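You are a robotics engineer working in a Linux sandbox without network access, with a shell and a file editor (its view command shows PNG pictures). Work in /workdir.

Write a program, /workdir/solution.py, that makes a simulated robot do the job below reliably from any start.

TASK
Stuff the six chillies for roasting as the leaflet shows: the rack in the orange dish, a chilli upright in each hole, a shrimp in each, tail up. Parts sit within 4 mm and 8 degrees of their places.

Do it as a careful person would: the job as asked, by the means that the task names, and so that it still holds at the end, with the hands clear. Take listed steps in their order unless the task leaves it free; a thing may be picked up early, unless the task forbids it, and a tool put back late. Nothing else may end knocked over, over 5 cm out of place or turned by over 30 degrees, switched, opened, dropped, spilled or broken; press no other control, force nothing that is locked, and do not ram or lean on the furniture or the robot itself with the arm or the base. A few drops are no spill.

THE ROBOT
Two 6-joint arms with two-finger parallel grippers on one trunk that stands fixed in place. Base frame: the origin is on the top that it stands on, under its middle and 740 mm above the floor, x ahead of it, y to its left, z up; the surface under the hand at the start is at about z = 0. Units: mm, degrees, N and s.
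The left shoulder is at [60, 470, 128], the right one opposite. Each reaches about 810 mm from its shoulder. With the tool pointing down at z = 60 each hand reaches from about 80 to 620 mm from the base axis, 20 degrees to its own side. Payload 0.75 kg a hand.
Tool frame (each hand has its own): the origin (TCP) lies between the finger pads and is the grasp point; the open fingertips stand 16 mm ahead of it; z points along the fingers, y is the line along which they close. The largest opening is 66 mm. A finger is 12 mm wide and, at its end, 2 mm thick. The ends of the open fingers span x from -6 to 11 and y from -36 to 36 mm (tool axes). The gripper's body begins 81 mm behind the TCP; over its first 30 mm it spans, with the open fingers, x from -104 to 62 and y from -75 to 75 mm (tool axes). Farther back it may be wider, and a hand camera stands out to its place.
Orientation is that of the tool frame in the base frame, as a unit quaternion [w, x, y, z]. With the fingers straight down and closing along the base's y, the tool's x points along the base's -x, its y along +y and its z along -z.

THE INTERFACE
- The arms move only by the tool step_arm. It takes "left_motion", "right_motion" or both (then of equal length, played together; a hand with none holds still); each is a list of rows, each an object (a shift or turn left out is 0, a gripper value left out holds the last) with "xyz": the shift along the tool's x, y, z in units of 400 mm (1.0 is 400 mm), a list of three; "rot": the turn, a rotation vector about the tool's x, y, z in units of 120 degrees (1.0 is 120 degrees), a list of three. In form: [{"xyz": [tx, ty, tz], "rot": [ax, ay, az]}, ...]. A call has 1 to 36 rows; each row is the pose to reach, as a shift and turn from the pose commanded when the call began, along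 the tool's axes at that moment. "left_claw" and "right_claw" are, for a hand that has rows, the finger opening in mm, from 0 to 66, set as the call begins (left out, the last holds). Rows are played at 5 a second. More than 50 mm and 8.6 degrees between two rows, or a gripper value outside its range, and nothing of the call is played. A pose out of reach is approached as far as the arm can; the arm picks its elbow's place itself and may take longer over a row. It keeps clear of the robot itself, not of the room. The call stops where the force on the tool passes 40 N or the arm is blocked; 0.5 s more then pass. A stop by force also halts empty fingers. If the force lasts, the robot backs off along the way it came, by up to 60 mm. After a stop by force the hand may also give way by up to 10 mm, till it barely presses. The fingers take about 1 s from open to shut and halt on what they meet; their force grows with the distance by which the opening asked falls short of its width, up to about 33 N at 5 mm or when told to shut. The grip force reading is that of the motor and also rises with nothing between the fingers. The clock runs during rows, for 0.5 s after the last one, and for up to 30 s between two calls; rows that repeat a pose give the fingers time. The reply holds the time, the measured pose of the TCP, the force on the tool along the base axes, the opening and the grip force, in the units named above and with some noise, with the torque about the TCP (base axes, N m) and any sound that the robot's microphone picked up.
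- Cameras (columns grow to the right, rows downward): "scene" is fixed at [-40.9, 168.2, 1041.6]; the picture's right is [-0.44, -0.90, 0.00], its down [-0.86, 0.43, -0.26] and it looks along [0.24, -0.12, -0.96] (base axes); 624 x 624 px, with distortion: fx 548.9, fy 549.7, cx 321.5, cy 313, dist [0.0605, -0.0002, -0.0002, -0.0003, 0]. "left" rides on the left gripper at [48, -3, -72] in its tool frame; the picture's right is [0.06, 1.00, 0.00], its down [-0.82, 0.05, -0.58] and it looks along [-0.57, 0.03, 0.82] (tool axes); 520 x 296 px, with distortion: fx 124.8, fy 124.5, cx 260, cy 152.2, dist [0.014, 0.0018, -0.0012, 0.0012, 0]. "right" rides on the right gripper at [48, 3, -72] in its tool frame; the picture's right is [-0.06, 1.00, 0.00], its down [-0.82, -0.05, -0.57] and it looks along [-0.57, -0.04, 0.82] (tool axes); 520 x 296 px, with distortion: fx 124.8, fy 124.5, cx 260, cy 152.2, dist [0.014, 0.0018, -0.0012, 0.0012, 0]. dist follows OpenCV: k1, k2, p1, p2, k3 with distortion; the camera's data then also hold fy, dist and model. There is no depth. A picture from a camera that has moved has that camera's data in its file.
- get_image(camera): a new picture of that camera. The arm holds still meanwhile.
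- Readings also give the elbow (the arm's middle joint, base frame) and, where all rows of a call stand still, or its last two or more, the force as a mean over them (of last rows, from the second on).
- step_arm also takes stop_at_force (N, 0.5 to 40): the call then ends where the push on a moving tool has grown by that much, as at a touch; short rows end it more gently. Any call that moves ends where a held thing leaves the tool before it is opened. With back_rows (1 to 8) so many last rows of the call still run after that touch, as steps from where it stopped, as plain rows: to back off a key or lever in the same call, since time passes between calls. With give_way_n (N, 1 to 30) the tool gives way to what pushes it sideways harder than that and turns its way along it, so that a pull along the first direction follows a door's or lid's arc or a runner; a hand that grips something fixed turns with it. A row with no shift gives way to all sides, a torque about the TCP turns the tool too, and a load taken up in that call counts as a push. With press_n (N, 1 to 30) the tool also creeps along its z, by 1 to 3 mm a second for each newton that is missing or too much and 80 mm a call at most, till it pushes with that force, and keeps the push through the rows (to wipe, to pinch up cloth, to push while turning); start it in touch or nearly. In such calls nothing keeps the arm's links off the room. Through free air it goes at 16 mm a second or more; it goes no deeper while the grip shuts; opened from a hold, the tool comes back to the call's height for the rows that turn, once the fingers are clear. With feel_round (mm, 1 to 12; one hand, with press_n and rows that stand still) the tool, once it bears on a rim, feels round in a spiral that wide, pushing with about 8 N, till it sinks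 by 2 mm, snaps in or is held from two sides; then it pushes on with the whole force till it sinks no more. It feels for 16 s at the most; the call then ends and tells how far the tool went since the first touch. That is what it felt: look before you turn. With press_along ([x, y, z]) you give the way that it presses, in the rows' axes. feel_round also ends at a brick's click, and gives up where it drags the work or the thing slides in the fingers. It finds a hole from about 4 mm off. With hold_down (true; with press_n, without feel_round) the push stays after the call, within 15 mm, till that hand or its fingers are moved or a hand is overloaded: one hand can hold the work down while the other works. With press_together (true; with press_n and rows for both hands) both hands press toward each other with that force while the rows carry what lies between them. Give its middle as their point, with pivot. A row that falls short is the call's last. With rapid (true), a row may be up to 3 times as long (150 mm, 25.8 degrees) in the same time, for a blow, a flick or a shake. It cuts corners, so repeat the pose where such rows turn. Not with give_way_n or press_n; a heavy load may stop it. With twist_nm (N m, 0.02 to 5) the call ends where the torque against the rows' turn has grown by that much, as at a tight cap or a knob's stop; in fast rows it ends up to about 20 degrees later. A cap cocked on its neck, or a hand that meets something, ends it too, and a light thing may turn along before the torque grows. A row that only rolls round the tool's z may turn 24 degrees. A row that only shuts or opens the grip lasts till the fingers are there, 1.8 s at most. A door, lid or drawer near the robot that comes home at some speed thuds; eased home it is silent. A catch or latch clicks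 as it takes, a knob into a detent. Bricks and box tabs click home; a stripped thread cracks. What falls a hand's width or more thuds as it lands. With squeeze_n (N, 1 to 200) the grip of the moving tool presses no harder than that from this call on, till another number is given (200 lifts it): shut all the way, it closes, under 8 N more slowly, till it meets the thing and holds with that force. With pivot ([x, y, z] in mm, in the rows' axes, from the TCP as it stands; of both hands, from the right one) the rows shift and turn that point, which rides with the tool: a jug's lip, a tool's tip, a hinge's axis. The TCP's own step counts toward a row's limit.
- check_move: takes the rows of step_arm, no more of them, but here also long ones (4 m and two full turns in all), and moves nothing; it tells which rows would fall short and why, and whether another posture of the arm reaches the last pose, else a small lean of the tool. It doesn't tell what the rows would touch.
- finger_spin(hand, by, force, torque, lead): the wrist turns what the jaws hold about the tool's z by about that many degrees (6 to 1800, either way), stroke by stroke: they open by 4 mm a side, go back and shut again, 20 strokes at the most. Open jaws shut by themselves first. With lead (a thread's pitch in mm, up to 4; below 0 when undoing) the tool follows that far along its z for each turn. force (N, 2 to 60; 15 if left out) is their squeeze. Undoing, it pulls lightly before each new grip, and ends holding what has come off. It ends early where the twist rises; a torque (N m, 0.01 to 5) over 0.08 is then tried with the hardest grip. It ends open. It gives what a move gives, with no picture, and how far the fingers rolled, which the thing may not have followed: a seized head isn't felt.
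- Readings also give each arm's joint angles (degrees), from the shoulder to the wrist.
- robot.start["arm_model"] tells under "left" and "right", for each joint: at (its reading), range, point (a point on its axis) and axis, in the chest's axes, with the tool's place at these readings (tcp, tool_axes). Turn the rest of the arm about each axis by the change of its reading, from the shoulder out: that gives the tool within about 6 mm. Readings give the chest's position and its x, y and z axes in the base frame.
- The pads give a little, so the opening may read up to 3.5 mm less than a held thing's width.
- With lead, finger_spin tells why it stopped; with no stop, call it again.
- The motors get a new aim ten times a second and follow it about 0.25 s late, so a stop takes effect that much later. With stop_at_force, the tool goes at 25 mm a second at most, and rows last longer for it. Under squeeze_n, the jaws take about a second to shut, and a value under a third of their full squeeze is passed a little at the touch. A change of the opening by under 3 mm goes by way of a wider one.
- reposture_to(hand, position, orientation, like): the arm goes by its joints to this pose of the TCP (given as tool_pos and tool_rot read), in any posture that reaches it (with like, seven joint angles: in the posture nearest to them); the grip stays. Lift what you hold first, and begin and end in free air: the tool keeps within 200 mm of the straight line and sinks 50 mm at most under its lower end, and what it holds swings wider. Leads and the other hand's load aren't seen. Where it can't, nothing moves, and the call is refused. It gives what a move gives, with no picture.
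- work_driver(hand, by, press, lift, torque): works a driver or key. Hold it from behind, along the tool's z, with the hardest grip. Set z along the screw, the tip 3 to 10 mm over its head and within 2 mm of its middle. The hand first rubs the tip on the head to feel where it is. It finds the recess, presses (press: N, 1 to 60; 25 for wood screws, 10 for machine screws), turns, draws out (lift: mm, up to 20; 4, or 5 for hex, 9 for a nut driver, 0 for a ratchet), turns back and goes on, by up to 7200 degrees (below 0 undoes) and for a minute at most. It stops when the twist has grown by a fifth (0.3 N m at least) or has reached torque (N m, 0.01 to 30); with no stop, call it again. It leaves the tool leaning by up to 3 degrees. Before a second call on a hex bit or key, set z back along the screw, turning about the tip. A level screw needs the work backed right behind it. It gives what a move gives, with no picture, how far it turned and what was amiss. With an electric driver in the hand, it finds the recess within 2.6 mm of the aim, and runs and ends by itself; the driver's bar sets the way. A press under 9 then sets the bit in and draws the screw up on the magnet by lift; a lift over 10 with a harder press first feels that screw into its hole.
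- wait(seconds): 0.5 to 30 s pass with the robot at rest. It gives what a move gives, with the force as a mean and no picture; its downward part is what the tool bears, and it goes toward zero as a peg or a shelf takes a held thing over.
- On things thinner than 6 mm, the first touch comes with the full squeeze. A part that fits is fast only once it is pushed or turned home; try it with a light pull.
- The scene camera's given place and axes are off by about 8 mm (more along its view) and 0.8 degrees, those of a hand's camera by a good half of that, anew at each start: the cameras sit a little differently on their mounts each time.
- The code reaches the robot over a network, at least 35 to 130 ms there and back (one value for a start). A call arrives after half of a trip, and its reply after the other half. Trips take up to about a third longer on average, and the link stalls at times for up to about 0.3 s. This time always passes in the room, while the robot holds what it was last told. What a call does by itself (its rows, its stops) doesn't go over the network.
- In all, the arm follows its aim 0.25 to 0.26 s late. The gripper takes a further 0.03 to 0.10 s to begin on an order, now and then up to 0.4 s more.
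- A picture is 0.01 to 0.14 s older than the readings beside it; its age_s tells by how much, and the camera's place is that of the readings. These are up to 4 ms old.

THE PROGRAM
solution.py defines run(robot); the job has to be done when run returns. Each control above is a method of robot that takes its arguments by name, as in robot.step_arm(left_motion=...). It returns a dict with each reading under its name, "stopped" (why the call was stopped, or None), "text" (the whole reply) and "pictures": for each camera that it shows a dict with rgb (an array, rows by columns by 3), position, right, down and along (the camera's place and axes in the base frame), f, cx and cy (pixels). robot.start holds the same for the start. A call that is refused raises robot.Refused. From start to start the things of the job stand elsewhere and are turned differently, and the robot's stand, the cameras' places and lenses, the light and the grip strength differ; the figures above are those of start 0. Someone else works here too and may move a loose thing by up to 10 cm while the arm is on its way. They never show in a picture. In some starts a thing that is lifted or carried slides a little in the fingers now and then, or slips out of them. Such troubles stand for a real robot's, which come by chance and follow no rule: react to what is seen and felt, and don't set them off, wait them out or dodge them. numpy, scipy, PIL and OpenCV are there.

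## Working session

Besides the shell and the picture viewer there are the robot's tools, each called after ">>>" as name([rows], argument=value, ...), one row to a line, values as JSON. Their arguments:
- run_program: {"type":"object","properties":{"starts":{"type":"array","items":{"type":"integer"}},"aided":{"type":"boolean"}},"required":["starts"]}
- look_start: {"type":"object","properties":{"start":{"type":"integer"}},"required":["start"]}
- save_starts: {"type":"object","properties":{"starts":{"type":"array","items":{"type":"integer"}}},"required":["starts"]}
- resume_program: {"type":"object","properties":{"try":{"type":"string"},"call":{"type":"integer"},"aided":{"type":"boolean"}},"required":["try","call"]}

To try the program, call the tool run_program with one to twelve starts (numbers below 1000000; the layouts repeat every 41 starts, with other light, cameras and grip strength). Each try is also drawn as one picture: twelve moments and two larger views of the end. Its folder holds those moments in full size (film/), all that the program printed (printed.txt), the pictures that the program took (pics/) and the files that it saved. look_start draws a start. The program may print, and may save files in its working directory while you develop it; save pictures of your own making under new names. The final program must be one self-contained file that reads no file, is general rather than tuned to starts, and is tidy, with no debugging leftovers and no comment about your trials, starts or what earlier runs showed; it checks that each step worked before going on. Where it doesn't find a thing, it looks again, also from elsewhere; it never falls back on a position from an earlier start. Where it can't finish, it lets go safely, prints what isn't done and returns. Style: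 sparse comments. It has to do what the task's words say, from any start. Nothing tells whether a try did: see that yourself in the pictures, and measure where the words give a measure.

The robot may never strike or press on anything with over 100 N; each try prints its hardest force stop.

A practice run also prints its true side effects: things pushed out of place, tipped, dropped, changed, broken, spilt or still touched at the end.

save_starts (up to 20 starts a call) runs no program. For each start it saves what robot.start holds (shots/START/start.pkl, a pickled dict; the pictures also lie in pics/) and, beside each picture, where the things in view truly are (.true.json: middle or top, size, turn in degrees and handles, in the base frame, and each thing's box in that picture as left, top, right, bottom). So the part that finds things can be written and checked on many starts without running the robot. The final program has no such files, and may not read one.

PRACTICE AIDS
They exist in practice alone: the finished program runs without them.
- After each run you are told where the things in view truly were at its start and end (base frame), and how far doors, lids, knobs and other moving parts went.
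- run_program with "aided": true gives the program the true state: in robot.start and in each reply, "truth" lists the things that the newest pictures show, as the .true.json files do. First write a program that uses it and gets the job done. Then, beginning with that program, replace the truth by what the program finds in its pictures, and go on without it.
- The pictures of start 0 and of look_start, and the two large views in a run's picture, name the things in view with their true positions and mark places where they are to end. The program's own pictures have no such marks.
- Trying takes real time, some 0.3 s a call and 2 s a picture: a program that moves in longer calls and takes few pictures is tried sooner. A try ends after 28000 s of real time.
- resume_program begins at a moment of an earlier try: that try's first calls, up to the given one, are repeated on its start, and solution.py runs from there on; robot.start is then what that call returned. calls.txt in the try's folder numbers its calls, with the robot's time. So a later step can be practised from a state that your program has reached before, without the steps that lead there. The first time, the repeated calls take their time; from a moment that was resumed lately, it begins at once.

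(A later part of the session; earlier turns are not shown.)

```bash
cd /workdir; cat src/bench.py; cat dev/hooks.py | head -120
```

```text
# ------------------------------------------------------------------- bench

# Views for the left arm, mirrored for the right: target, distance, the tool's heading, and the way and angle of the slant.
TOUR = [((260, 290), 370, 180, 0, 0), ((230, 30), 320, 180, -90, 12), ((400, 20), 290, 180, 0, 20), ((280, 130), 330, -90, -90, 15),
        ((280, 300), 290, 90, 0, 20), ((290, 40), 250, 135, -60, 30), ((270, 290), 270, -135, -90, 25), ((300, 0), 230, -120, -30, 25)]
FLATS = ("shrimp board", "dish", "rack", "chilli board")
OPEN, LEAFLET_BAR = 66, 0.55


class Setback(Exception):
    """A step went wrong; it may be tried again."""


class Bench:
    """What is known of the things on the top, and the ways to move among them and look at them."""

    def __init__(self, robot):
        self.robot = robot
        self.arms = [Arm(robot, "right"), Arm(robot, "left")]
        self.world = World(self.arms)
        self.parts, self.parked, self.doubted = [], set(), set()
        self.leaflet, self.leaflet_score = flat_pose(460, 0, -90), LEAFLET_BAR
        self.charted, self.seated, self.fallen, self.views = False, False, False, {}

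    def carrier(self, name):
        return partial(self.world.spot, name) if name else pose

    def lying(self, food):
        return [part for part in self.parts if part.kind is food and part.hole is None and all(part is not arm.held for arm in self.arms)]

    def standing(self, food, hole):
        return next((part for part in self.parts if part.kind is food and part.hole == hole), None)

    def count(self, food):
        return sum(part.kind is food for part in self.parts)

    def nearer_arm(self, point):
        return min(self.arms, key=lambda arm: np.linalg.norm(arm.chain.shoulder - point))

    def room(self, mover, skip=()):
        room = Room()
        room.posts += [(0, 0, radius, top) for radius, top in ((62, 50), (48, 130), (32, 1100))]
        room.box(self.leaflet @ pose(rot([-20, 0, 0])), [-350, -8, -50], [350, 200, 290])
        for arm in self.arms:
            room.posts += [(*arm.chain.shoulder[:2], radius, top) for radius, top in ((116, 84), (76, 190))]
            if arm is not mover and arm not in skip:
                room.add(arm_balls(arm, arm.q, np.vstack([HAND_BALLS, [[0, 0, -35, 55]]])))
        frames = [(name, self.world.spot(name)) for name in self.world.known if name not in skip]
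        if self.seated and "dish" not in skip:
            frames.append(("dish", shifted(self.world.spot("rack"), -FLOOR * UP)))
        for part in self.parts:
            if part.kind is RACK and part not in skip:
                frames.append(("rack", part.T))
            elif part not in skip:
                room.add(placed(part.T, part.kind.balls))
        for name, T in frames:
            for low, high in BOXES[name]:
                room.box(T, low, high)
        return room

    def free_space(self, arm, skip=()):
        """The room to keep clear of; while things are unaccounted for, it takes in all that may stand on the top."""
        room = self.room(arm, (arm.held, *skip))
        if not self.charted:
            room.box(pose(), [100, -600, 0], [520, 600, 110 if any(part.hole is not None for part in self.parts) else 80])
        return room

    @staticmethod
    def balls(arm):
        hand = hand_balls(arm.opening)
        return hand if arm.held is None else np.vstack([hand, placed(arm.held.local, arm.held.kind.balls)])

    # Moving

    def check(self, arm, went):
        part = arm.held
        if part is not None and not (part.hold.width[0] < arm.opening < part.hold.width[1] and (arm.squeeze > 3 or arm.limit < 5)):
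            self.lose(arm)
            raise Setback(f"the {part.kind.name} left the fingers")
        if not went:
            raise Setback(f"the {arm.side} arm was stopped: {arm.reply['stopped']}")

    def lose(self, arm):
        part, arm.held, arm.load = arm.held, None, 0.0
        self.parts.remove(part)
        self.fallen = part.kind is RACK
        arm.grip(part.hold.release)

    def travel(self, arm, q):
        route = None if q is None else find_route(arm, self.free_space(arm), q, self.balls(arm))
        if route is None:
            raise Setback(f"the {arm.side} arm has no clear way")
        self.parked.discard(arm)
        self.check(arm, arm.follow(route, rest=2))

    def reach(self, arm, T, step=12.0, within=None, point=(0, 0, 0), **options):
        path = arm.line(T, step)
        if path is None:
            raise Setback(f"the {arm.side} arm doesn't reach")
        self.check(arm, arm.follow(path, **options))
        if within:
            self.check(arm, arm.settle(T, within, point))
        return apply(arm.T, point) - apply(T, point)

    def park(self, arm):
        if arm not in self.parked:
            self.travel(arm, arm.solve(pose(tool_axes(180, 0), [300, arm.chain.shoulder[1], 220])))
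            self.parked.add(arm)

    def other(self, arm):
        return self.arms[arm is self.arms[0]]

    def make_way(self, arm):
        if self.other(arm).held is None:
            self.park(self.other(arm))

    def open_wide(self, arm):
        if arm.held is None and arm.opening < OPEN - 3:
            arm.grip(OPEN, rows=2)

    # Looking

    def look(self, arm):
        view = View(arm, self.robot.get_image(camera=arm.side)["pictures"][arm.side])
        if not self.charted and arm.opening > OPEN - 3:
            self.world.seat_camera(view)
        view.shown, missed = self.world.absorb(view, lambda name: self.room(arm, [name]))
        self.doubted = (self.doubted | missed) - view.shown
        self.views[arm] = view
        return view

    def prospect(self, arm, q, name):
        """How much of a flat thing's outline, lengthwise and across, a picture from q would show."""
        now, arm.q = arm.q, q
        room = self.room(arm, [name])
        edges = self.world.in_sight(self.views[arm], name, arm.camera(q, arm.error)[0], self.world.x, lambda name: room)
        arm.q = now
        lengthwise = np.sum(np.abs(edges[:, 1, 0]) > 0.7)
        return np.sqrt(lengthwise * (len(edges) - lengthwise))

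    def peer(self, arm, name, options, tries=2):
        """Look for a partly hidden thing from the best of these postures, till it shows where it was thought."""
        room, balls = self.free_space(arm), self.balls(arm)
        options = [q for q in options if q is not None and strain(q) < 3 and clearance(arm, room, q, balls) > 25]
        options.sort(key=lambda q: np.abs(q - arm.q).sum() / 25 - min(self.prospect(arm, q, name), 35))
        for q in options[:tries]:
            self.travel(arm, q)
            view = self.look(arm)
            if name in view.shown:
                return view
        return None

    def glance(self, arm, target, *wish):
        self.make_way(arm)
        self.open_wide(arm)
        q = gaze(arm, self.free_space(arm), self.balls(arm), np.asarray(target, float), *wish)
        if q is None:
            return None
        self.travel(arm, q)
        return self.look(arm)

    def tour(self, arm, shift=0.0):
        side = np.sign(arm.chain.shoulder[1])
        for (x, y), distance, head, toward, slant in TOUR:
            view = self.glance(arm, (x - shift / 2, side * (y + shift), 0), distance, side * head, side * toward, slant)
            if view is not None:
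                yield view

    def admit(self, view, name):
        """Look for a flat thing in a picture. Of its two like ways round, it gets the one nearer to what it had."""
        world, before = self.world, self.world.x[SPOTS[name]][2]

        def guesses(lift):
            return [(x, y, before + wrap(yaw - before, 180)) for score, x, y, yaw in flat_guesses(view, name, lift)[:3] if score > 0.36]

        places = guesses(world.stance[name][2, 3])
        if name == "rack" and self.fallen:
            # It may have come down on the dish's rim or on a board's edge.
            starts = [flat_pose(*place, lift) for lift in (0, 13, 26) for place in guesses(lift)]
            fits = [self.measure(RACK, T, raised(T, DECK), [8, 5, 3, 5, 5, 6], [view], [name]) for T in starts]
            fits = [found for found in fits if found.quality > 0.7 and found.count > 90]
            if not fits:
                return False
            place, world.stance[name] = split(max(fits, key=lambda found: found.quality).T)
            places = [place]
            if max(gap(world.stance[name], pose())) < 2.5:
                world.stance[name] = pose()
        found = world.admit(view, name, places, lambda name: self.room(view.arm, [name]))
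        if found:
            self.doubted.discard(name)
        return found

    def survey(self):
        """Find the flat things, and from them how each arm differs from its readings."""
        world = self.world
        for arm in self.arms:
            before = world.x.copy(), world.P.copy(), set(world.known)
            for shift in (0, 50, -50):
                agreed = 0
                for view in self.tour(arm, shift):
                    agreed += min(len(view.shown), 2)
                    for name in FLATS:
                        if name not in world.known and (world.known or name == FLATS[0] or shift):
                            self.admit(view, name)
                    if "rack" in world.known:
                        for score, *place in leaflet_guesses(view, world.x[SPOTS["rack"]][0] + 50):
                            if score > self.leaflet_score:
                                self.leaflet, self.leaflet_score = flat_pose(*place), score
                if agreed >= 7 and not self.doubted:
                    break
                world.keep(before[0].copy(), before[1].copy())
                world.known, self.doubted = set(before[2]), set()
            else:
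                raise Setback(f"the {arm.side} hand's pictures don't agree with each other")
        self.doubted.clear()
        self.locate(*(name for name in FLATS if name not in world.known))
        if self.leaflet_score == LEAFLET_BAR:
            self.leaflet[0, 3] = 15 + max(apply(world.spot(name), EDGES[name][:, 0])[:, 0].max() for name in FLATS)
        self.charted = True

    def locate(self, *names):
        """Find these flat things anew: first near where they were, then anywhere."""
        world, charted = self.world, self.charted
        missing = [name for name in FLATS if name in names]
        world.known -= set(missing)
        self.charted = False
        lookers = [self.other(arm) if arm.held.kind is RACK else arm for arm in self.arms if arm.held is not None]
        try:
            while missing:
                last = world.spot(missing[0])[:3, 3]
                arms = lookers or sorted(self.arms, key=lambda arm: arm is not self.nearer_arm(last))
                near = (self.glance(arms[0], last, 300, head) for head in (180, 130, -130) if last.any())
                for view in chain(filter(None, near), *(self.tour(arm, shift) for shift in (0, 60) for arm in arms)):
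                    missing = [name for name in missing if not self.admit(view, name)]
                    if not missing:
                        return
                raise Setback("not found: " + ", ".join(missing))
        finally:
            self.charted = charted

    def confirm(self, arm, *names):
        """Make sure that these flat things stand where they were thought."""
        unsure = [name for name in names if name in self.doubted or name not in self.world.known]
        if unsure and all(name in self.world.known for name in unsure):
            view = self.glance(arm, self.world.spot(unsure[0])[:3, 3], 240, 180)
            unsure = [name for name in unsure if view is None or name not in view.shown]
        if unsure:
            self.locate(*unsure)

    def ground(self, x, y):
        """What a thing at this spot lies on, and how high that is."""
        for name, height in (("rack", DECK), ("dish", FLOOR), ("chilli board", BOARD), ("shrimp board", BOARD)):
            T = self.world.spot(name)
            if name in self.world.known and np.all(np.abs(apply(inv(T), [x, y, 0])[:2]) < BOXES[name][0][1][:2]):
                return name, T[2, 3] + height
        return None, 0.0

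    def measure(self, kind, guess, pivot, spread, views, skip):
        hides = self.room(views[0].arm, skip).hides
        return fit(kind, guess, pivot, spread, [(view, hides) for view in views])

    def measure_lying(self, food, T, view, skip, wide=1.0):
        return self.measure(food, T, pose(None, food.centre(T)), [1, 1, 5 * wide, 3.5 * wide, 3.5 * wide, 0.7], [view], skip)

    def in_full_view(self, view, food, T, skip, within):
        eye, pts = view.C[:3, 3], apply(T, food.shape.centres)
        distance = np.linalg.norm(eye - food.centre(T))
        seen = view.clear(view.pixels(pts), 6) & ~self.room(view.arm, skip).hides(eye, pts)
        return seen.mean() > 0.8 and distance < within and eye[2] - food.centre(T)[2] > 0.6 * distance

    def review(self, view, food, wanted=None):
        """Bring the list of lying parts up to date with a picture."""
        for part in self.lying(food):
            if part is wanted or self.in_full_view(view, food, part.T, [part], 240):
                found = self.measure_lying(food, part.T, view, [part])
                if found.quality > food.bar - 0.14 * (part is wanted and gap(found.T, part.T)[0] < 7) and found.count > 20:
                    part.put(found.T)
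                elif part is wanted or found.quality < food.bar - 0.15:
                    self.parts.remove(part)
        for level in (0.7 * BOARD, FLOOR + DECK):
            for _, x, y, yaw, rest in food.guesses(view, level) if self.count(food) < 6 else []:
                name, ground = self.ground(x, y)
                T = food.lying(x, y, yaw, rest, ground)
                if abs(ground - level) < 10 and self.count(food) < 6 and self.is_new(food, T) and self.in_full_view(view, food, T, [], 330):
                    tries = [self.measure_lying(food, food.lying(x, y, yaw + turn, rest, ground), view, [], 1.6) for turn in food.turns]
                    found = max(tries, key=lambda found: found.quality)
                    if found.quality > food.bar and found.count > 25 and self.is_new(food, found.T):
                        self.parts.append(Part(food, self.carrier(name), found.T))

    def is_new(self, food, T):
        room = Room()
        for part in self.parts:
            room.add(placed(part.T, part.kind.balls))
        return np.median(room.gaps(placed(T, food.balls * [1, 1, 1, 0]))) > 2

    def search(self, food):
        """Look till all six are accounted for: on their board, round the dish, and then everywhere."""
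        board, dish = self.world.spot(food.board), self.world.spot("rack" if self.seated else "dish")
        spots = [board[:3, 3] + [x, y, 0] for x, y in ((-70, 0), (-100, 70), (-100, -70), (10, 70), (10, -70), (50, 0))]
        spots += [(board[:3, 3] + dish[:3, 3]) / 2] + [apply(dish, [x, y, 0]) for x, y in ((0, 0), (0, 110), (0, -110), (140, 0), (-140, 0))]
        spots += sorted((np.array([x, y, 0.0]) for x in (150, 290, 430) for y in range(-560, 561, 160)),
                        key=lambda spot: np.linalg.norm(spot - board[:3, 3]))
        for k, spot in enumerate(spots):
            if self.count(food) == 6:
                return
            view = self.glance(self.nearer_arm(spot + 0.3 * board[:3, 3]), spot, 210, 180 + 25 * ((k + 1) % 3 - 1))
            if view is not None:
                self.review(view, food)

# ---- dev hooks
import pickle, time, traceback
np.set_printoptions(precision=1, suppress=True, linewidth=220)
LIMIT=1000; LOG=[]; TR=[]; STATE={'truth':None,'t':0,'depth':0}
TN={'dish':'roasting dish','rack':'chilli rack','chilli board':'chilli board','shrimp board':'shrimp board'}
def note(*a):
    TR.append(f"{len(LOG)-1:4d} {STATE['t']:5.0f}s "+' '*STATE['depth']+' '.join(str(x) for x in a))
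def strip(d):
    d=dict(d)
    if d.get('pictures'): d['pictures']={k:{a:b for a,b in p.items() if a!='rgb'} for k,p in d['pictures'].items()}
    return d
class Rec:
    def __init__(s,r): s.r=r; s.start=r.start; s.Refused=r.Refused; LOG.append(('start',None,strip(r.start)))
    def __getattr__(s,n):
        def f(**k):
            if len(LOG)>LIMIT: raise RuntimeError('call limit')
            try: d=getattr(s.r,n)(**k)
            except s.Refused as e:
                LOG.append((n,k,{'refused':str(e)})); note('REFUSED',n,e); raise
            LOG.append((n,k,strip(d))); STATE['t']=d.get('t',STATE['t'])
            if n=='get_image': STATE['truth']=d.get('truth')
            if d.get('stopped'): note('STOPPED',d['stopped'])
            for line in d['text'].split('\n'):
                if any(w in line for w in('sound','heard','thud','short','click')) and n!='check_move': note('TEXT',line[:200])
            return d
        return f
def show(x):
    if isinstance(x,Arm): return x.side
    if isinstance(x,Part): return f'<{x.kind.name} {x.hole} {(x.kind.centre(x.T) if isinstance(x.kind,Food) else x.T[:3,3])}>'
    if isinstance(x,(Food,Rack)): return x.name
    if isinstance(x,Plan): return f'Plan({x.score:.0f},{show(x.arm)},{show(x.part)}'+(',wall' if getattr(x.how,'aside',0) else '')+')'
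    if isinstance(x,Fit): return f'Fit(n{x.count},q{x.quality:.2f})'
    if isinstance(x,(bool,int,str,type(None),np.bool_)): return str(x)
    if isinstance(x,float): return f'{x:.2f}'
    if isinstance(x,np.ndarray): return str(x) if x.ndim==1 else f'@{x[:3,3]}'
    return '_'
def traced(cls,name,before=True,after=None):
    if not hasattr(cls,name): return
    f=getattr(cls,name)
    def g(self,*a,**k):
        if before: note(name,*[show(x) for x in a])
        STATE['depth']+=1; t0=time.process_time()
        try: r=f(self,*a,**k)
        except Setback as e:
            note('SETBACK in',name,e); raise
        finally: STATE['depth']-=1
        if after: after(self,r,time.process_time()-t0,*a)
        return r
    setattr(cls,name,g)
def true_centre(part): return apply(part.T,(0,0,36) if part.kind is CHILLI else (18,0,32))
def versus(part):
    if part.kind is RACK: ts=[t for t in STATE['truth'] or [] if t['name']==TN['rack']]; c=apply(part.T,[0,0,35])
    else: ts=[t for t in STATE['truth'] or [] if part.kind.name in t['name'] and t['name'][0] in 'hw']; c=true_centre(part)
    if not ts: return f'{c}'
    t=min(ts,key=lambda t:np.linalg.norm(c-t['centre']))
    return f"{c} err {c-t['centre']} tilt {angle(part.T[:3,2],UP):.1f}/{t['tilt']} yaw {bearing(part.T[:3,0]):.0f}/{t['yaw']}"
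SNAPS={}
def carrier_name(J,p):
    c=p.carrier
    for a in J.arms:
        if a.held is p: return a.side
    return c.args[0] if isinstance(c,partial) else None
def hold_index(p): return None if p.hold is None else -1 if p.hold is p.kind.top else p.kind.sides.index(p.hold)
def state_of(J):
    W=J.world
    return dict(x=W.x.copy(),P=W.P.copy(),stance=dict(W.stance),fallen=J.fallen,known=set(W.known),leaflet=J.leaflet.copy(),charted=J.charted,seated=J.seated,doubted=set(J.doubted),
        arms=[(a.q.copy(),a.opening,a in J.parked,a.command.copy(),a.way.copy(),a.lag.gain.copy(),a.lag.cov.copy(),a.load) for a in J.arms],
        parts=[('tab' if p.kind is TAB else p.kind.name,p.hole,p.local.copy(),carrier_name(J,p),hold_index(p)) for p in J.parts],truth=STATE['truth'],
        done=[(p.kind.name,p.hole) for p in J.kept if p in J.parts],drift=J.drift.copy(),unchecked=set(J.unchecked))
def load_state(J,s):
    W=J.world; W.keep(s['x'].copy(),s['P'].astype(float)); W.stance=dict(s['stance']) if 'stance' in s else {n:pose(None,[0,0,h]) for n,h in s['height'].items()}; J.fallen=s.get('fallen',False); W.known=set(s['known'])
    J.leaflet,J.charted,J.seated,J.doubted,J.unchecked=s['leaflet'],s['charted'],s['seated'],set(s['doubted']),set(s['unchecked'])
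    K={'tab':TAB,'rack':RACK,'chilli':CHILLI,'shrimp':SHRIMP}; J.drift=s.get('drift',pose())
    for a,(q,o,p,c,w,g,cov,load) in zip(J.arms,s['arms']):
        a.q,a.opening,a.command,a.way,a.lag.gain,a.lag.cov,a.load=q,o,c,w,g.copy(),cov.copy(),load
        if p: J.parked.add(a)
    for kn,hole,local,car,hi in s['parts']:
        arm=next((a for a in J.arms if a.side==car),None)
        p=Part(K[kn],(lambda a=arm:a.T) if arm else J.carrier(car),pose()); p.local=local; p.hole=hole; J.parts.append(p)
        p.hold=None if hi is None else p.kind.top if hi==-1 else p.kind.sides[hi]
        if arm: arm.held=p
        if (kn,hole) in s['done']: J.kept.add(p)
    J.truth=s['truth']
def snap(J,view):
    s=state_of(J); s['P']=s['P'].astype('f4'); s['view']=(view.arm.side,view.q.copy(),view.C.copy(),set(view.shown)); SNAPS[len(LOG)-1]=s
MARKS={}
def after_look(J,view,dt,arm):
    snap(J,view)
    o=[]
    for n in sorted(view.shown):
        t=[t for t in STATE['truth'] or [] if t['name']==TN[n]]; x=J.world.x[SPOTS[n]]
        o.append(n[:2]+(str(np.r_[x[:2]-t[0]['centre'][:2],wrap(x[2]-t[0]['yaw'],180)]) if t else ''))
    note('look',arm.side,arm.T[:3,3],*o,'DOUBT' if J.doubted else '',*J.doubted,f'{dt:.1f}s')

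def truth_of(J,hole,T=None):
    T=T or STATE['truth']
    if not T: return ''
    r=[t for t in T if t['name']=='chilli rack']
    if r: STATE['rack']=r[0]
    rack=STATE['rack']; a=np.radians(rack['yaw']); X=np.array([np.cos(a),np.sin(a)]); X*=np.sign(-X[1]); Y=np.array([-X[1],X[0]])
    s=1 if hole<3 else -1; H=np.array(rack['centre'][:2])+HOLES[hole][0]*X+HOLES[hole][1]*Y; o=''
    for t in T:
        c=np.array(t['centre'])
        if t['name'][0]=='h' and np.linalg.norm(c[:2]-H)<12: o+=f" C t{t['tilt']} z{c[2]:.0f}"
    for t in T:
        c=np.array(t['centre']); w=np.radians(t['yaw'])
        if t['name'][0]=='w' and np.linalg.norm(c[:2]-20*np.array([np.cos(w),np.sin(w)])-H)<20:
            spin=(t['yaw']-np.degrees(np.arctan2(*(s*Y)[::-1]))+180)%360-180
            o+=f" | S t{t['tilt']} spin{spin:.0f} out{(c[:2]-H)@Y*s-18:.1f} sd{(c[:2]-H)@X:.1f} z{c[2]:.0f}"
    return o

def brief(s):
    import re
    m=re.search(r'C t(\d+) z(\d+) \| S t(\d+) spin(\S+) out(\S+) sd(\S+) z(\d+)',s)
    if not m: return s
    c,_,t,sp,o,sd,z=map(float,m.groups())
    return f"{c:.0f}/{t:.0f}/{sp:.0f} {o:.1f},{sd:.0f},{z-70:.0f}"+' X'*bool(np.hypot(t,sp)>8 or np.linalg.norm([o,sd,z-70])>4)
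def est(J,hole):
    c,s=J.standing(CHILLI,hole),J.standing(SHRIMP,hole)
```

```bash
cd /workdir; cat dev/n42.py; cat dev/n43.py; cat dev/conf.py; ls tries 2>/dev/null | tail -15; ls
```

```text
import sys,re,glob,numpy as np,pickle
np.set_printoptions(precision=2,suppress=True,linewidth=200)
N=[]
for f in sorted(glob.glob('runs/042*/trace.txt')):
    cur=None; live={}
    for l in open(f):
        l=re.sub(r' +',' ',l.strip()); w=l.split(' ')
        if len(w)>2 and w[2]=='plan_regrip' and cur is not None: cur['arm']='left' if 'left' in l else 'right'
        if '#' not in l: continue
        t=float(w[1][:-1])
        m=re.search(r'R\S+ (\d+)/(\d+)/(\S+) (\S+?),(\S+?),(\S+)',l)
        if w[2]=='#var': cur=dict(f=f[14:16],k=int(w[0]),t=t,h=int(w[3]),tips=[],ats=[],later=[]); live.pop(cur['h'],None); continue
        if w[2]=='#aud':
            for h,s in enumerate(l.split('|')):
                q=re.search(r'(\d+)/(\d+)/(\S+) (\S+?),(\S+?),(\S+)',s)
                if q and h in live: live[h]['later'].append([t-live[h]['t1'],*map(float,q.groups())])
            continue
        if cur is None or not m: continue
        tr=np.array(list(map(float,m.groups()))); tr[4]*=-1 if cur['h']<3 else 1
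        b=re.search(r'lean \[ ?(\S+) +(\S+) +(\S+?) ?\] mid \[ ?(\S+) +(\S+) +(\S+?) ?\] head \[ ?(\S+) +(\S+) +(\S+?) ?\]',l)
        if w[2]=='#tip':
            mo=re.search(r'\|\| \[ ?(\S+) +(\S+?) ?\]',l); cur['tips'].append(np.r_[tr,float(mo[1]),float(mo[2]),list(map(float,b.groups()))]); cur['ats']=[]
        elif w[2]=='#at': cur['ats'].append(np.r_[tr,list(map(float,b.groups()))])
        elif w[2]=='#rel' and cur['tips'] and len(cur['ats'])==3:
            cur['rel']=tr; cur['t1']=t; cur['calls']=int(w[0])-cur['k']; N.append(cur); live[cur['h']]=cur; cur=None
pickle.dump(N,open('/tmp/N.pkl','wb'))
print(len(N),'calls',np.mean([n['calls'] for n in N]),'pushes',np.bincount([len(n['tips'])-1 for n in N]))
T=np.array([n['tips'][-1] for n in N]); A=np.array([n['ats'] for n in N]); R=np.array([n['rel'] for n in N])
print('tilt after push',np.bincount(T[:,0].astype(int)),'retreat',np.bincount(A[:,0,0].astype(int)),'low',np.bincount(A[:,1,0].astype(int)),'landed',np.bincount(A[:,2,0].astype(int)),'rel',np.bincount(R[:,0].astype(int)))
L=A[:,2]; head=L[:,3]+0.558*L[:,1]
print('lean',L[:,1].mean(),L[:,1].std(),'true head',head.mean(),head.std(),'believed',L[:,12].mean(),L[:,12].std(),'err',(head-L[:,12]).mean(),(head-L[:,12]).std(),'z',L[:,14].mean(),L[:,14].std())
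for tip in ((0,5.5),(5.5,9)):
  for a,b in((-9,-0.75),(-0.75,0),(0,.5),(.5,1),(1,1.5),(1.5,2),(2,2.75),(2.75,9)):
    S=(head>a)&(head<=b)&(T[:,0]>tip[0])&(T[:,0]<tip[1])
    if S.any(): print(tip,a,b,S.sum(),'landed',np.bincount(L[S,0].astype(int),minlength=8),'rel',np.bincount(R[S,0].astype(int),minlength=8),'out',np.median(R[S,3]).round(1),'|sd|',np.abs(R[S,4]).mean().round(1))
for a,b in((-9,0),(0,.5),(.5,1),(1,1.5),(1.5,2),(2,9)):
    S=(L[:,12]>a)&(L[:,12]<=b); print('believed',a,b,S.sum(),np.bincount(R[S,0].astype(int),minlength=8),np.percentile(R[S,3],[25,50,75]))
for h in range(6):
    S=np.array([n['h']==h for n in N]); print(h,S.sum(),np.bincount(T[S,0].astype(int),minlength=8),np.bincount(R[S,0].astype(int),minlength=8),(head-L[:,12])[S].mean().round(2),L[S,1].mean().round(1),np.abs(R[S,4]).mean().round(1))
import pickle,numpy as np,collections
np.set_printoptions(precision=2,suppress=True,linewidth=200)
N=pickle.load(open('/tmp/N.pkl','rb'))
D=collections.defaultdict(list)
for n in N: D[n['f'],n['h']].append(''.join(f'{t[0]:.0f}' for t in n['tips'])+f">{n['rel'][0]:.0f}")
for f in sorted({k[0] for k in D}): print(f,' | '.join(' '.join(D[f,h]) for h in range(6)))
print()
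for n in N:
    if len(n['tips'])==4: print(n['f'],n['h'],n.get('arm','?')[0],' '.join(f"{t[0]:.0f}/{t[1]:.0f}({t[6]:.1f},{t[7]:.1f};{t[14]:.1f},{t[16]:.1f})" for t in n['tips'][1:]),'>',n['ats'][2][:5],n['rel'][[0,3,4]]) if int(n['f'])%2 else 0
import sys,re,glob,numpy as np
R=[]
for pat in sys.argv[1:]:
  for f in sorted(glob.glob(f'runs/{pat}*/trace.txt')):
    for l in open(f):
        l=re.sub(r' +',' ',l.strip())
        if '#aud' in l: A=l.split('#aud')[1].split(' ',2)[2].split('|')
        if '#est' in l:
            for a,e in zip(A,l.split('#est')[1].split('|')):
                m=re.search(r'(\d+)/(\d+)/(\S+) (\S+?),(\S+?),(\S+)',a); n=re.search(r'(\S+)/(\S+)/(\S+) (\S+?),(\S+?),(\S+) r',e)
                if m and n and float(m[4])<3.5 and abs(float(m[5]))<5:
                    R.append([*map(float,m.groups()),*map(float,n.groups())])
                    bad=e.strip()[-1] in '*o'
                    if ('X' in a)!=bad and len(sys.argv)<4: print(f[5:16],a.strip()[:24].ljust(24),e.strip())
R=np.array(R); d=R[:,6:]-R[:,:6]*[1,-1,1,1,1,1]; print(len(R),d.mean(0).round(2),d.std(0).round(2))
__pycache__
dev
pics
runs
shots
solution.py
src
start0
v
```

```bash
cd /workdir; sed -n 120,260p dev/hooks.py; cat src/arm.py; cat src/food.py | head -130; ls runs | tail -12
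```

```text
    c,s=J.standing(CHILLI,hole),J.standing(SHRIMP,hole)
    if c is None: return 'empty'
    o=f"C{J.posture(c)[0][:2]}"
    if s: R=inv(c.T)@s.T; o+=f" S{J.posture(s)[0]} c{J.posture(s)[1]} r{rotvec(R[:3,:3])[1]:.1f} h{R[:3,3]-[0,0,33.9]}"
    return o
def rk():
    T=STATE['truth'] or []; r,d=[next((t for t in T if t['name']==n),None) for n in('chilli rack','roasting dish')]
    return f"R{r['centre'][0]-d['centre'][0]:.0f},{r['centre'][1]-d['centre'][1]:.0f},{(r['yaw']-d['yaw']+90)%180-90:.0f}" if r and d else 'R?'
def hook():
    def marked(name):
        f=getattr(Job,name)
        def g(J,*a):
            MARKS[len(LOG)-1]=state_of(J); return f(J,*a)
        setattr(Job,name,g)
    for n in 'fetch inspect nestle straighten seat_rack'.split(): marked(n)
    for n in 'survey locate search lift_rack bring_rack lower_rack seat_rack fetch lay_down deliver stand inspect regrip straighten nudge_rack nestle release lift_out fill recover close_on withdraw lose set_down set_right audit peer confirm'.split(): traced(Job,n)
    traced(Job,'look',False,after_look)
    traced(Job,'admit',False,lambda J,r,dt,v,n: r and note('admit',n,J.world.x[SPOTS[n]],f'{dt:.1f}s'))
    for n in 'plan_rack plan_fetch plan_regrip plan_rest'.split(): traced(Job,n,False,lambda J,r,dt,*a,n=n:note(n,show(r),f'{dt:.1f}s'))
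    0 and traced(Job,'is_crooked',False,lambda J,r,dt,p,*a:p.kind is SHRIMP and note('crooked',p.hole,p.kind.name,r,*J.posture(p)))
    traced(Job,'best_stop',False,lambda J,r,dt,*a: J.holder() and note('best_stop',r))
    global fit
    real_fit=fit
    def fit(outline,guess,*a,**k):
        r=real_fit(outline,guess,*a,**k); STATE.setdefault('fits',[]).append(f'n{r.count},q{r.quality:.2f},{gap(r.T,guess)[0]:.0f}mm,{gap(r.T,guess)[1]:.0f}d'); return r
    def fits(): return ' '.join(STATE.pop('fits',[]))
    traced(Job,'measure_held',False,lambda J,r,dt,*v: note('held',r,versus(v[0].arm.held),fits()))
    traced(Job,'review',False,lambda J,r,dt,v,food,*a: note('review',food.name,J.count(food),*([versus(a[0])] if a and a[0] is not None else []),fits(),f'{dt:.1f}s'))
    def mis(J,r,dt):
        T=STATE['truth'] or []; a,b=[next((t['centre'][:2] for t in T if t['name']==TN[n]),[np.nan]*2) for n in('rack','dish')]
        note('misfit',show(float(r)),J.world.x[SPOTS['rack']]-J.world.x[SPOTS['dish']],'true',np.subtract(a,b),fits()); note('#misfit',show(float(r)),rk())
    traced(Job,'rack_misfit',False,mis)
    def insp(J,r,dt,hole):
        note('fits',fits()); note('#insp',hole,rk(),truth_of(J,hole),'||',est(J,hole))
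        for food in(CHILLI,SHRIMP):
            p=J.standing(food,hole)
            if p: note('stands',food.name,versus(p),'posture',*J.posture(p))
    traced(Job,'inspect',False,insp)
    def now(J,hole): return brief(truth_of(J,hole,LOG[-1][2].get('truth')))
    real_nestle=Job.nestle; rng=np.random.default_rng()
    def nest(J,hole):
        note('#var',hole,SOFT,0.7); STATE['hole']=(J,hole)
        try: real_nestle(J,hole)
        finally: STATE['hole']=None
    Job.nestle=nest
    def believed(J,hole,arm):
        T=inv(J.seat(hole))@arm.held.T; return f"lean {rotvec(T[:3,:3])} mid {SHRIMP.centre(T)-[18,0,65.9]} head {T[:3,3]-[0,0,33.9]} o{arm.opening} f{arm.squeeze}"
    def tipl(J,r,dt,hole,m):
        if STATE.get('hole') and J.holder(): note('#tip',hole,rk(),now(J,hole),'||',np.array(m),believed(J,hole,J.holder()))
    traced(Job,'lean_chilli',False,tipl)
    def pre(J,r,dt,arm,*a):
        if STATE.get('hole') and arm.held: note('#at',STATE['hole'][1],rk(),now(J,STATE['hole'][1]),'||',believed(J,STATE['hole'][1],arm))
    traced(Job,'reach',False,pre)
    def after(J,r,dt):
        note('#left',r)
        for k in range(1):
            note('#wait',rk(),' | '.join(f'{now(J,h):19s}' for h in range(6))); J.robot.wait(seconds=20)
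    traced(Job,'work',False,after)
    traced(Job,'release',False,lambda J,r,dt,arm,hole,*a: note('#rel',hole,rk(),now(J,hole)))
    def aud(J,r,dt):
        note('#aud ',rk(),' | '.join(f'{now(J,h):19s}' for h in range(6)),f'{dt:.0f}s')
        def e(h):
            if len(J.contents(h))<2: return '-'
            c,s=J.contents(h); (sw,ow,sp),sh=J.posture(s)
            return f"{-J.posture(c)[0][1]:.0f}/{ow:.0f}/{sp:.0f} {sh[0]:.1f},{sh[1]*(-1 if h<3 else 1):.0f},{sh[2]:.0f} r{gap(J.berth(SHRIMP,h),s.T)[1]:.0f}".replace('-0 ','0 ')+f' h{(inv(J.seat(h))@s.T)[0,3]:.1f}'+'*'*bool(J.is_crooked(s))+'o'*bool(J.is_off(s))
        note('#est ',' '*len(rk()),' | '.join(f'{e(h):19s}' for h in range(6)))
    traced(Job,'audit',False,aud)
    traced(Job,'reach',False,lambda J,r,dt,arm,T,*a: note('reach',T[:3,3],'miss',r,'F',np.array(arm.reply[arm.side+'_force']),'o',arm.opening))
    traced(Job,'travel',False,lambda J,r,dt,arm,q: note('travel',arm.side,q.round(),f'{dt:.1f}s'))
    traced(Arm,'grip',False,lambda A,r,dt,*a: note('grip',*a,'->',r))
hook()
real_run=run
def run(robot):
    try: real_run(Rec(robot))
    except Exception: print(traceback.format_exc()[-400:]); note(traceback.format_exc())
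    finally:
        pickle.dump(LOG,open('log.pkl','wb')); pickle.dump(SNAPS,open('snaps.pkl','wb')); pickle.dump(MARKS,open('marks.pkl','wb')); open('trace.txt','w').write('\n'.join(TR)+'\n')
        print('calls',len(LOG),'t',STATE['t'])


# -------------------------------------------------------------------- arms

ROW_MM, ROW_DEG = 42.0, 7.5
SHOULDER_NM = 11.5  # near this load the shoulder lifts only slowly


class Lag:
    """How far each joint rests from its command: sag and friction, learnt on the way."""

    def __init__(self):
        self.gain = np.array([[0, 0, 0.15, 0], [0, -0.13, 0.25, 0.08], [0, -0.13, 0.22, 0.07],
                              [0, -0.7, 0.15, 0], [0, -0.5, 0.18, 0], [0, 0, 0.22, 0]], float)
        spread = np.array([[0.2, 0, 0.08, 0], [0.3, 0.05, 0.15, 0.03], [0.3, 0.05, 0.15, 0.03],
                           [0.3, 0.4, 0.08, 0], [0.3, 0.4, 0.08, 0], [0.3, 0, 0.1, 0]])
        self.cov = np.array([np.diag(s ** 2) for s in spread])

    @staticmethod
    def terms(load, way):
        return np.stack([np.ones(6), load, way, way * np.abs(load)], 1)

    def predict(self, load, way):
        return (self.terms(load, way) * self.gain).sum(1)

    def learn(self, load, way, seen, moved):
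        f = self.terms(load, way)
        self.cov[:, 0, 0] += 0.04 ** 2
        stuck = (seen - self.predict(load, way)) * way > 0
        for j in np.flatnonzero(moved | stuck):
            k = self.cov[j] @ f[j] / (f[j] @ self.cov[j] @ f[j] + 0.15 ** 2)
            self.gain[j] += k * np.clip(seen[j] - f[j] @ self.gain[j], -0.8, 0.8)
            self.cov[j] -= np.outer(k, f[j] @ self.cov[j])


MOUNTS = {"left": pose(rot([-28.08, -26.41, 83.61]), [47.5, -2.85, -71.05]),
          "right": pose(rot([-26.85, -28.52, 90.22]), [47.45, 2.75, -71.75])}

# What the readings don't know: joint zeros, the foot's place and tilt, flex, the camera's seat.
ZEROS, FOOT, TILT, FLEX, SEAT = slice(0, 6), slice(6, 9), slice(9, 11), slice(11, 15), slice(15, 21)
ERROR_SPREAD = np.array([1.5, 1, 1, 4, 1.5, 3.5, 3, 3, 1.2, 0.4, 0.4, 0.04, 0.06, 0.35, 0.35, 0.3, 0.3, 0.3, 3, 3, 6])


def twist(x):
    return pose(rot(x[:3]), x[3:6])


def turn_columns(C, ways, points):
    """The camera's motion, in its own axes, per degree of turn about these lines."""
    return np.vstack([(ways @ C[:3, :3]).T, np.radians(np.cross(ways, C[:3, 3] - points) @ C[:3, :3]).T])


def shift_columns(C):
    return np.vstack([np.zeros((3, 3)), C[:3, :3].T])


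class Arm:
    """Joint angles are the motors' readings; poses are true ones, as far as `error` is known."""

    def __init__(self, robot, side):
        self.robot, self.side, self.chain = robot, side, Chain(side)
        self.error = np.zeros(21)
        self.lag = Lag()
        self.held, self.load, self.limit = None, 0.0, 200
        self.take(robot.start)
        self.forget_command()

    def take(self, reply):
        side = self.side
        self.reply = reply
        read = pose(Rotation.from_quat(np.roll(reply[side + "_tool_rot"], -1)).as_matrix(), reply[side + "_tool_pos"])
        self.q = self.chain.nearest(read, np.delete(reply[side + "_joint angles"], 2))
        self.opening, self.squeeze = reply[side + "_opening"], reply[side + "_finger_force"]
        self.force = np.array(reply[side + "_force"])

    def forget_command(self):
        self.way = np.zeros(6)
        self.command = self.chain.forward(self.q + self.lag.predict(self.chain.weight(self.q, self.load), self.way))

    def foot(self, error):
        R, ground = rot(np.r_[error[TILT], 0]), self.chain.shoulder * [1, 1, 0]
        return pose(R, ground + error[FOOT] - R @ ground)

    def bent(self, q, error):
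        return q + error[ZEROS] + np.r_[0, error[FLEX], 0] * self.chain.weight(q)

    def tool(self, q, error=None):
        error = self.error if error is None else error
        return self.foot(error) @ self.chain.forward(self.bent(q, error))

    @property
    def T(self):
        return self.tool(self.q)

    @property
    def mount(self):
        return MOUNTS[self.side] @ twist(self.error[SEAT])

    def camera(self, q, error):
        """The camera's pose, and how it moves with each entry of `error`."""
        C = self.tool(q, error) @ MOUNTS[self.side] @ twist(error[SEAT])
        F = self.foot(error)
        ways, points = self.chain.axes(self.bent(q, error))
        joints = turn_columns(C, ways @ F[:3, :3].T, apply(F, points))
        tilt = turn_columns(C, np.eye(3)[:2], self.chain.shoulder * [1, 1, 0])
        return C, np.hstack([joints, shift_columns(C), tilt, (joints * self.chain.weight(q))[:, 1:5], np.eye(6)])

    def solve(self, T, margin=6.0):
        """Readings that give this pose, with the wrist bent the usual way; None if there are none."""
        q = self.chain.solve(inv(self.foot(self.error)) @ T)
        if q is None:
            return None
        q = 2 * q - self.bent(q, self.error)
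        return q if np.all(q > LIMITS[:, 0] + margin) and np.all(q < LIMITS[:, 1] - margin) else None

    def play(self, poses, **options):
        rows = []
        for P in poses:
            D = inv(self.command) @ P
            rows.append({"xyz": (D[:3, 3] / 400).tolist(), "rot": (rotvec(D[:3, :3]) / 120).tolist()})
        self.take(self.robot.step_arm(**{self.side + "_motion": rows}, **options))
        self.command, self.limit = poses[-1], options.get("squeeze_n", self.limit)
        if self.reply["stopped"]:
            self.forget_command()
        return not self.reply["stopped"]

    def follow(self, path, free=True, lead=0, rest=1, **options):
        """Go through these joint angles, leading each joint by its lag. False if the arm was stopped."""
        begin, last, way = self.q, self.q, self.way
        before, poses = self.chain.nearest(self.command, self.q), [self.command] * lead
        for q in path:
            going = np.abs(q - last) > 0.06
            way, last = np.where(going, np.sign(q - last), way), np.where(going, q, last)
            aim = q + self.lag.predict(self.chain.weight(q, self.load), way)
            if len(path) == 1 and np.abs(q - begin).max() < 2:
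                onward = np.where(way == self.way, before + 1.2 * (q - begin), aim)
                aim = np.where(going, onward, before)
            poses += self.rows_between(before, aim)
            before = aim
        poses += poses[-1:] * rest
        for i in range(0, len(poses), 36):
            if not self.play(poses[i:i + 36], **options):
                return False
        self.way = way
        if free:
            self.lag.learn(self.chain.weight(self.q, self.load), way, before - self.q, (self.q - begin) * way > 0.1)
        return True

    def rows_between(self, a, b):
        lift = (a[1] - b[1]) / max(0.7, 3 * (SHOULDER_NM - self.chain.weight(a, self.load)[1]))
        n = max(1, int(np.ceil(max(np.abs(b - a).max() / 9, lift))))
        while True:
            poses = [self.chain.forward(a + (b - a) * i / n) for i in range(n + 1)]
            worst = np.max([np.divide(gap(A, B), (ROW_MM, ROW_DEG)) for A, B in zip(poses, poses[1:])])
            if worst <= 1:
                return poses[1:]
            n = max(n + 1, int(n * worst))

    def line(self, T, step=15.0, start=None):
        """Joint angles along a straight line to T; None if a part of it is out of reach."""
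        start = self.T if start is None else start
        mm, deg = gap(start, T)
        n = int(max(1, np.ceil(mm / step), np.ceil(deg / 6)))
        path = [self.solve(blend(start, T, (i + 1) / n), 1.0) for i in range(n)]
        return None if any(q is None for q in path) else path

    def adjust(self, move, point, first_joint, weights=1.0, **options):
        """Shift a point of the tool and turn the tool a little, by the joints from this one on."""
        ways, points = self.chain.axes(self.q)
        J = np.vstack([np.radians(np.cross(ways, apply(self.T, point) - points)).T, ways.T]) * (np.arange(6) >= first_joint)
        weighted = J.T * weights
        return self.follow([self.q + np.linalg.solve(weighted @ J + 0.05 * np.eye(6), weighted @ move)], **options)

    def creep(self, shift, point):
        """A small level shift by the wrist, which sticks least."""
        return self.adjust(np.r_[shift, 0, 0, 0], point, 3, [1, 1, 0, 0.2, 0.2, 1], free=False)

    def settle(self, T, within=1.5, point=(0, 0, 0)):
        """Close in on a pose, judged at a point of the tool."""
        for slack in (1, 1.1, 1.3, 1.6, 2):
            miss = np.r_[apply(T, point) - apply(self.T, point), rotvec(T[:3, :3] @ self.T[:3, :3].T)]
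            mm, deg = np.linalg.norm(miss.reshape(2, 3), axis=1)
            rough = abs(miss[2]) > slack * max(within, 1.3) or deg > slack * 1.5
            if not rough and np.linalg.norm(miss[:2]) < slack * within or mm > 2.5 and self.force @ unit(miss[:3]) < -12:
                break
            coarse = mm > 4 or deg > 1.5
            if not (self.adjust(miss, point, 0 if coarse else 2) if rough or coarse else self.creep(miss[:3], point)):
                return False
        return True

    def grip(self, opening, squeeze=200, rows=4):
        self.play([self.command] * rows, squeeze_n=squeeze, **{self.side + "_claw": opening})
        return self.opening


# ------------------------------------------------------------------- parts

FLOOR = 4.0


@dataclass(eq=False)
class Hold:
    """A way to grip: where on the part, and how far in from the fingertips."""
    frame: np.ndarray
    depth: float
    opening: float
    width: tuple
    release: float
    squeeze: float
    drops: tuple
    leans: tuple
    aside: float = 0.0
    cost: float = 0.0


class Rack:
    name, colour, tone, mass = "rack", None, "glow", 0.35
    top = Hold(pose(None, [0, 0, DECK]), 12, 48, (22, 36), 42, 200, (0,), range(-30, 31, 5))
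    balls = np.array([[x, y, z, 4] for x in np.linspace(-90, 90, 7) for y in (-55, 0, 55) for z in (4, 38)], float)

    @staticmethod
    def outline(eye):
        return EDGES["rack"], np.zeros(len(EDGES["rack"]), bool)


class Tab:
    """An end of the rack, by which it can be slid with the chillies in it."""
    name, mass, balls = "rack", 0.0, np.array([[0.0, 0, 60, 1]])
    top = Hold(pose(None, [0, 0, 58]), 5, 54, (34, 46), 52, 15, (0,), range(-30, 31, 10))


class Handle:
    """The nearer of the dish's two handles: all that shows well of it once the rack is in."""
    colour, tone = "orange", "redness"

    @staticmethod
    def outline(eye):
        return HANDLE * [np.sign(eye[0]), np.sign(eye[0]), 1], np.ones(len(HANDLE), bool)


class Food:
    mass = 0.02

    def __init__(self):
        self.balls, self.outline, self.board = self.shape.balls, self.shape.outline, self.name + " board"

    def seat(self, hole):
        """Its place in the rack's frame, with its x pointing outward."""
        x, y, _ = HOLES[hole]
        return flat_pose(x, y, 90 * np.sign(y), self.level)

    def lying(self, x, y, yaw, rest, ground):
        turn, height = self.rests[rest]
        R = rot([0, 0, yaw]) @ rot(turn)
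        return pose(R, [x, y, ground + height] - R @ self.middle)

    def centre(self, T):
        return apply(T, self.middle)

    def guesses(self, view, ground, cell=2.0):
        """Where such things seem to lie, as (score, x, y, yaw, rest), best first."""
        found, (x, y) = [], stencil_grid(56, cell)
        low, high = view.C[:2, 3] - 300, view.C[:2, 3] + 300
        for rest in range(len(self.rests)):
            T = self.lying(0, 0, 0, rest, 0)
            centres = apply(T, self.shape.centres)
            out = np.hypot(x[..., None] - centres[:, 0], y[..., None] - centres[:, 1]) - self.shape.radii
            stencils = self.stencils(out.min(axis=2) < 0, np.abs(out.min(axis=2) - 6) < 4, out.argmin(axis=2))
            edges = self.outline(apply(inv(T), 400 * UP))[0] @ T[:3, :3].T + [T[:3, 3], [0, 0, 0]]
            hits = view.scan(stencils, edges, ground + self.rests[rest][1], cell, range(0, 360, 10), low, high, 30)
            found += [(*hit, rest) for hit in hits if hit[0] > 0.3]
        return sorted(found, reverse=True)[:12]


class Chilli(Food):
    """Its frame has the tip for its origin and z toward the mouth."""
    name, shape, colour, tone, bar, standing_bar = "chilli", Pod(), "yellow", "glow", 0.62, 0.55
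    middle, rests, level, turns = (0, 0, 44), [([0, 81, 0], 14.3)], 0.0, (0, 180)
    sides = (Hold(pose(None, [0, 0, 60]), 7, 52, (27, 38), 43, 15, (3,), range(20, 46, 5)),
             Hold(pose(None, [0, 0, 68]), 3, 18, (1, 10), 14, 15, (3,), (45, 50, 55), aside=13, cost=40))
    top = Hold(pose(None, [0, 0, 62]), 5, 46, (27, 38), 43, 12, (1.5,), range(-30, 31, 10))

    @staticmethod
    def stencils(inside, outside, ring):
        return {"yellow": balanced(inside, outside)}


class Shrimp(Food):
    """Its frame has the head's end for its origin, z along the straight part and x toward the tail."""
    name, shape, colour, tone, bar, standing_bar = "shrimp", Curl(), None, "flush", 0.7, 0.63
    middle, rests, level, turns = (18, 0, 32), [([-92, 0, 0], 8.3), ([92, 0, 0], 8.3)], 33.9, (0,)
    sides = (Hold(pose(rot([0, 6, 0]), [0, 0, 37]), 3, 36, (10, 21), 28, 12, (9, 12, 15, 18, 21), range(25, 46, 5)),)
    top = Hold(pose(None, [5, 0, 50]), 6, 32, (9, 21), 30, 15, (2,), range(-30, 31, 10))

    @staticmethod
    def stencils(inside, outside, ring):
        body, tail = inside & (ring <= 25), inside & (ring > 25)
        return {"flesh": balanced(body, outside, 0.65), "red": balanced(tail, body, 0.35)}


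RACK, TAB, CHILLI, SHRIMP = Rack(), Tab(), Chilli(), Shrimp()


class Part:
    """Its pose is kept against what carries it: a board, the rack, a hand or the top itself."""

    def __init__(self, kind, carrier, T):
        self.kind, self.hole, self.hold = kind, None, None
        self.put(T, carrier)

    def put(self, T, carrier=None):
        self.carrier = carrier or self.carrier
        self.local = inv(self.carrier()) @ T

    @property
    def T(self):
        return self.carrier() @ self.local

    @property
    def centre(self):
        return self.kind.centre(self.T)
041_start69
041_start70
042_start71
042_start72
042_start73
042_start74
042_start75
042_start76
042_start77
042_start78
042_start79
042_start80
```

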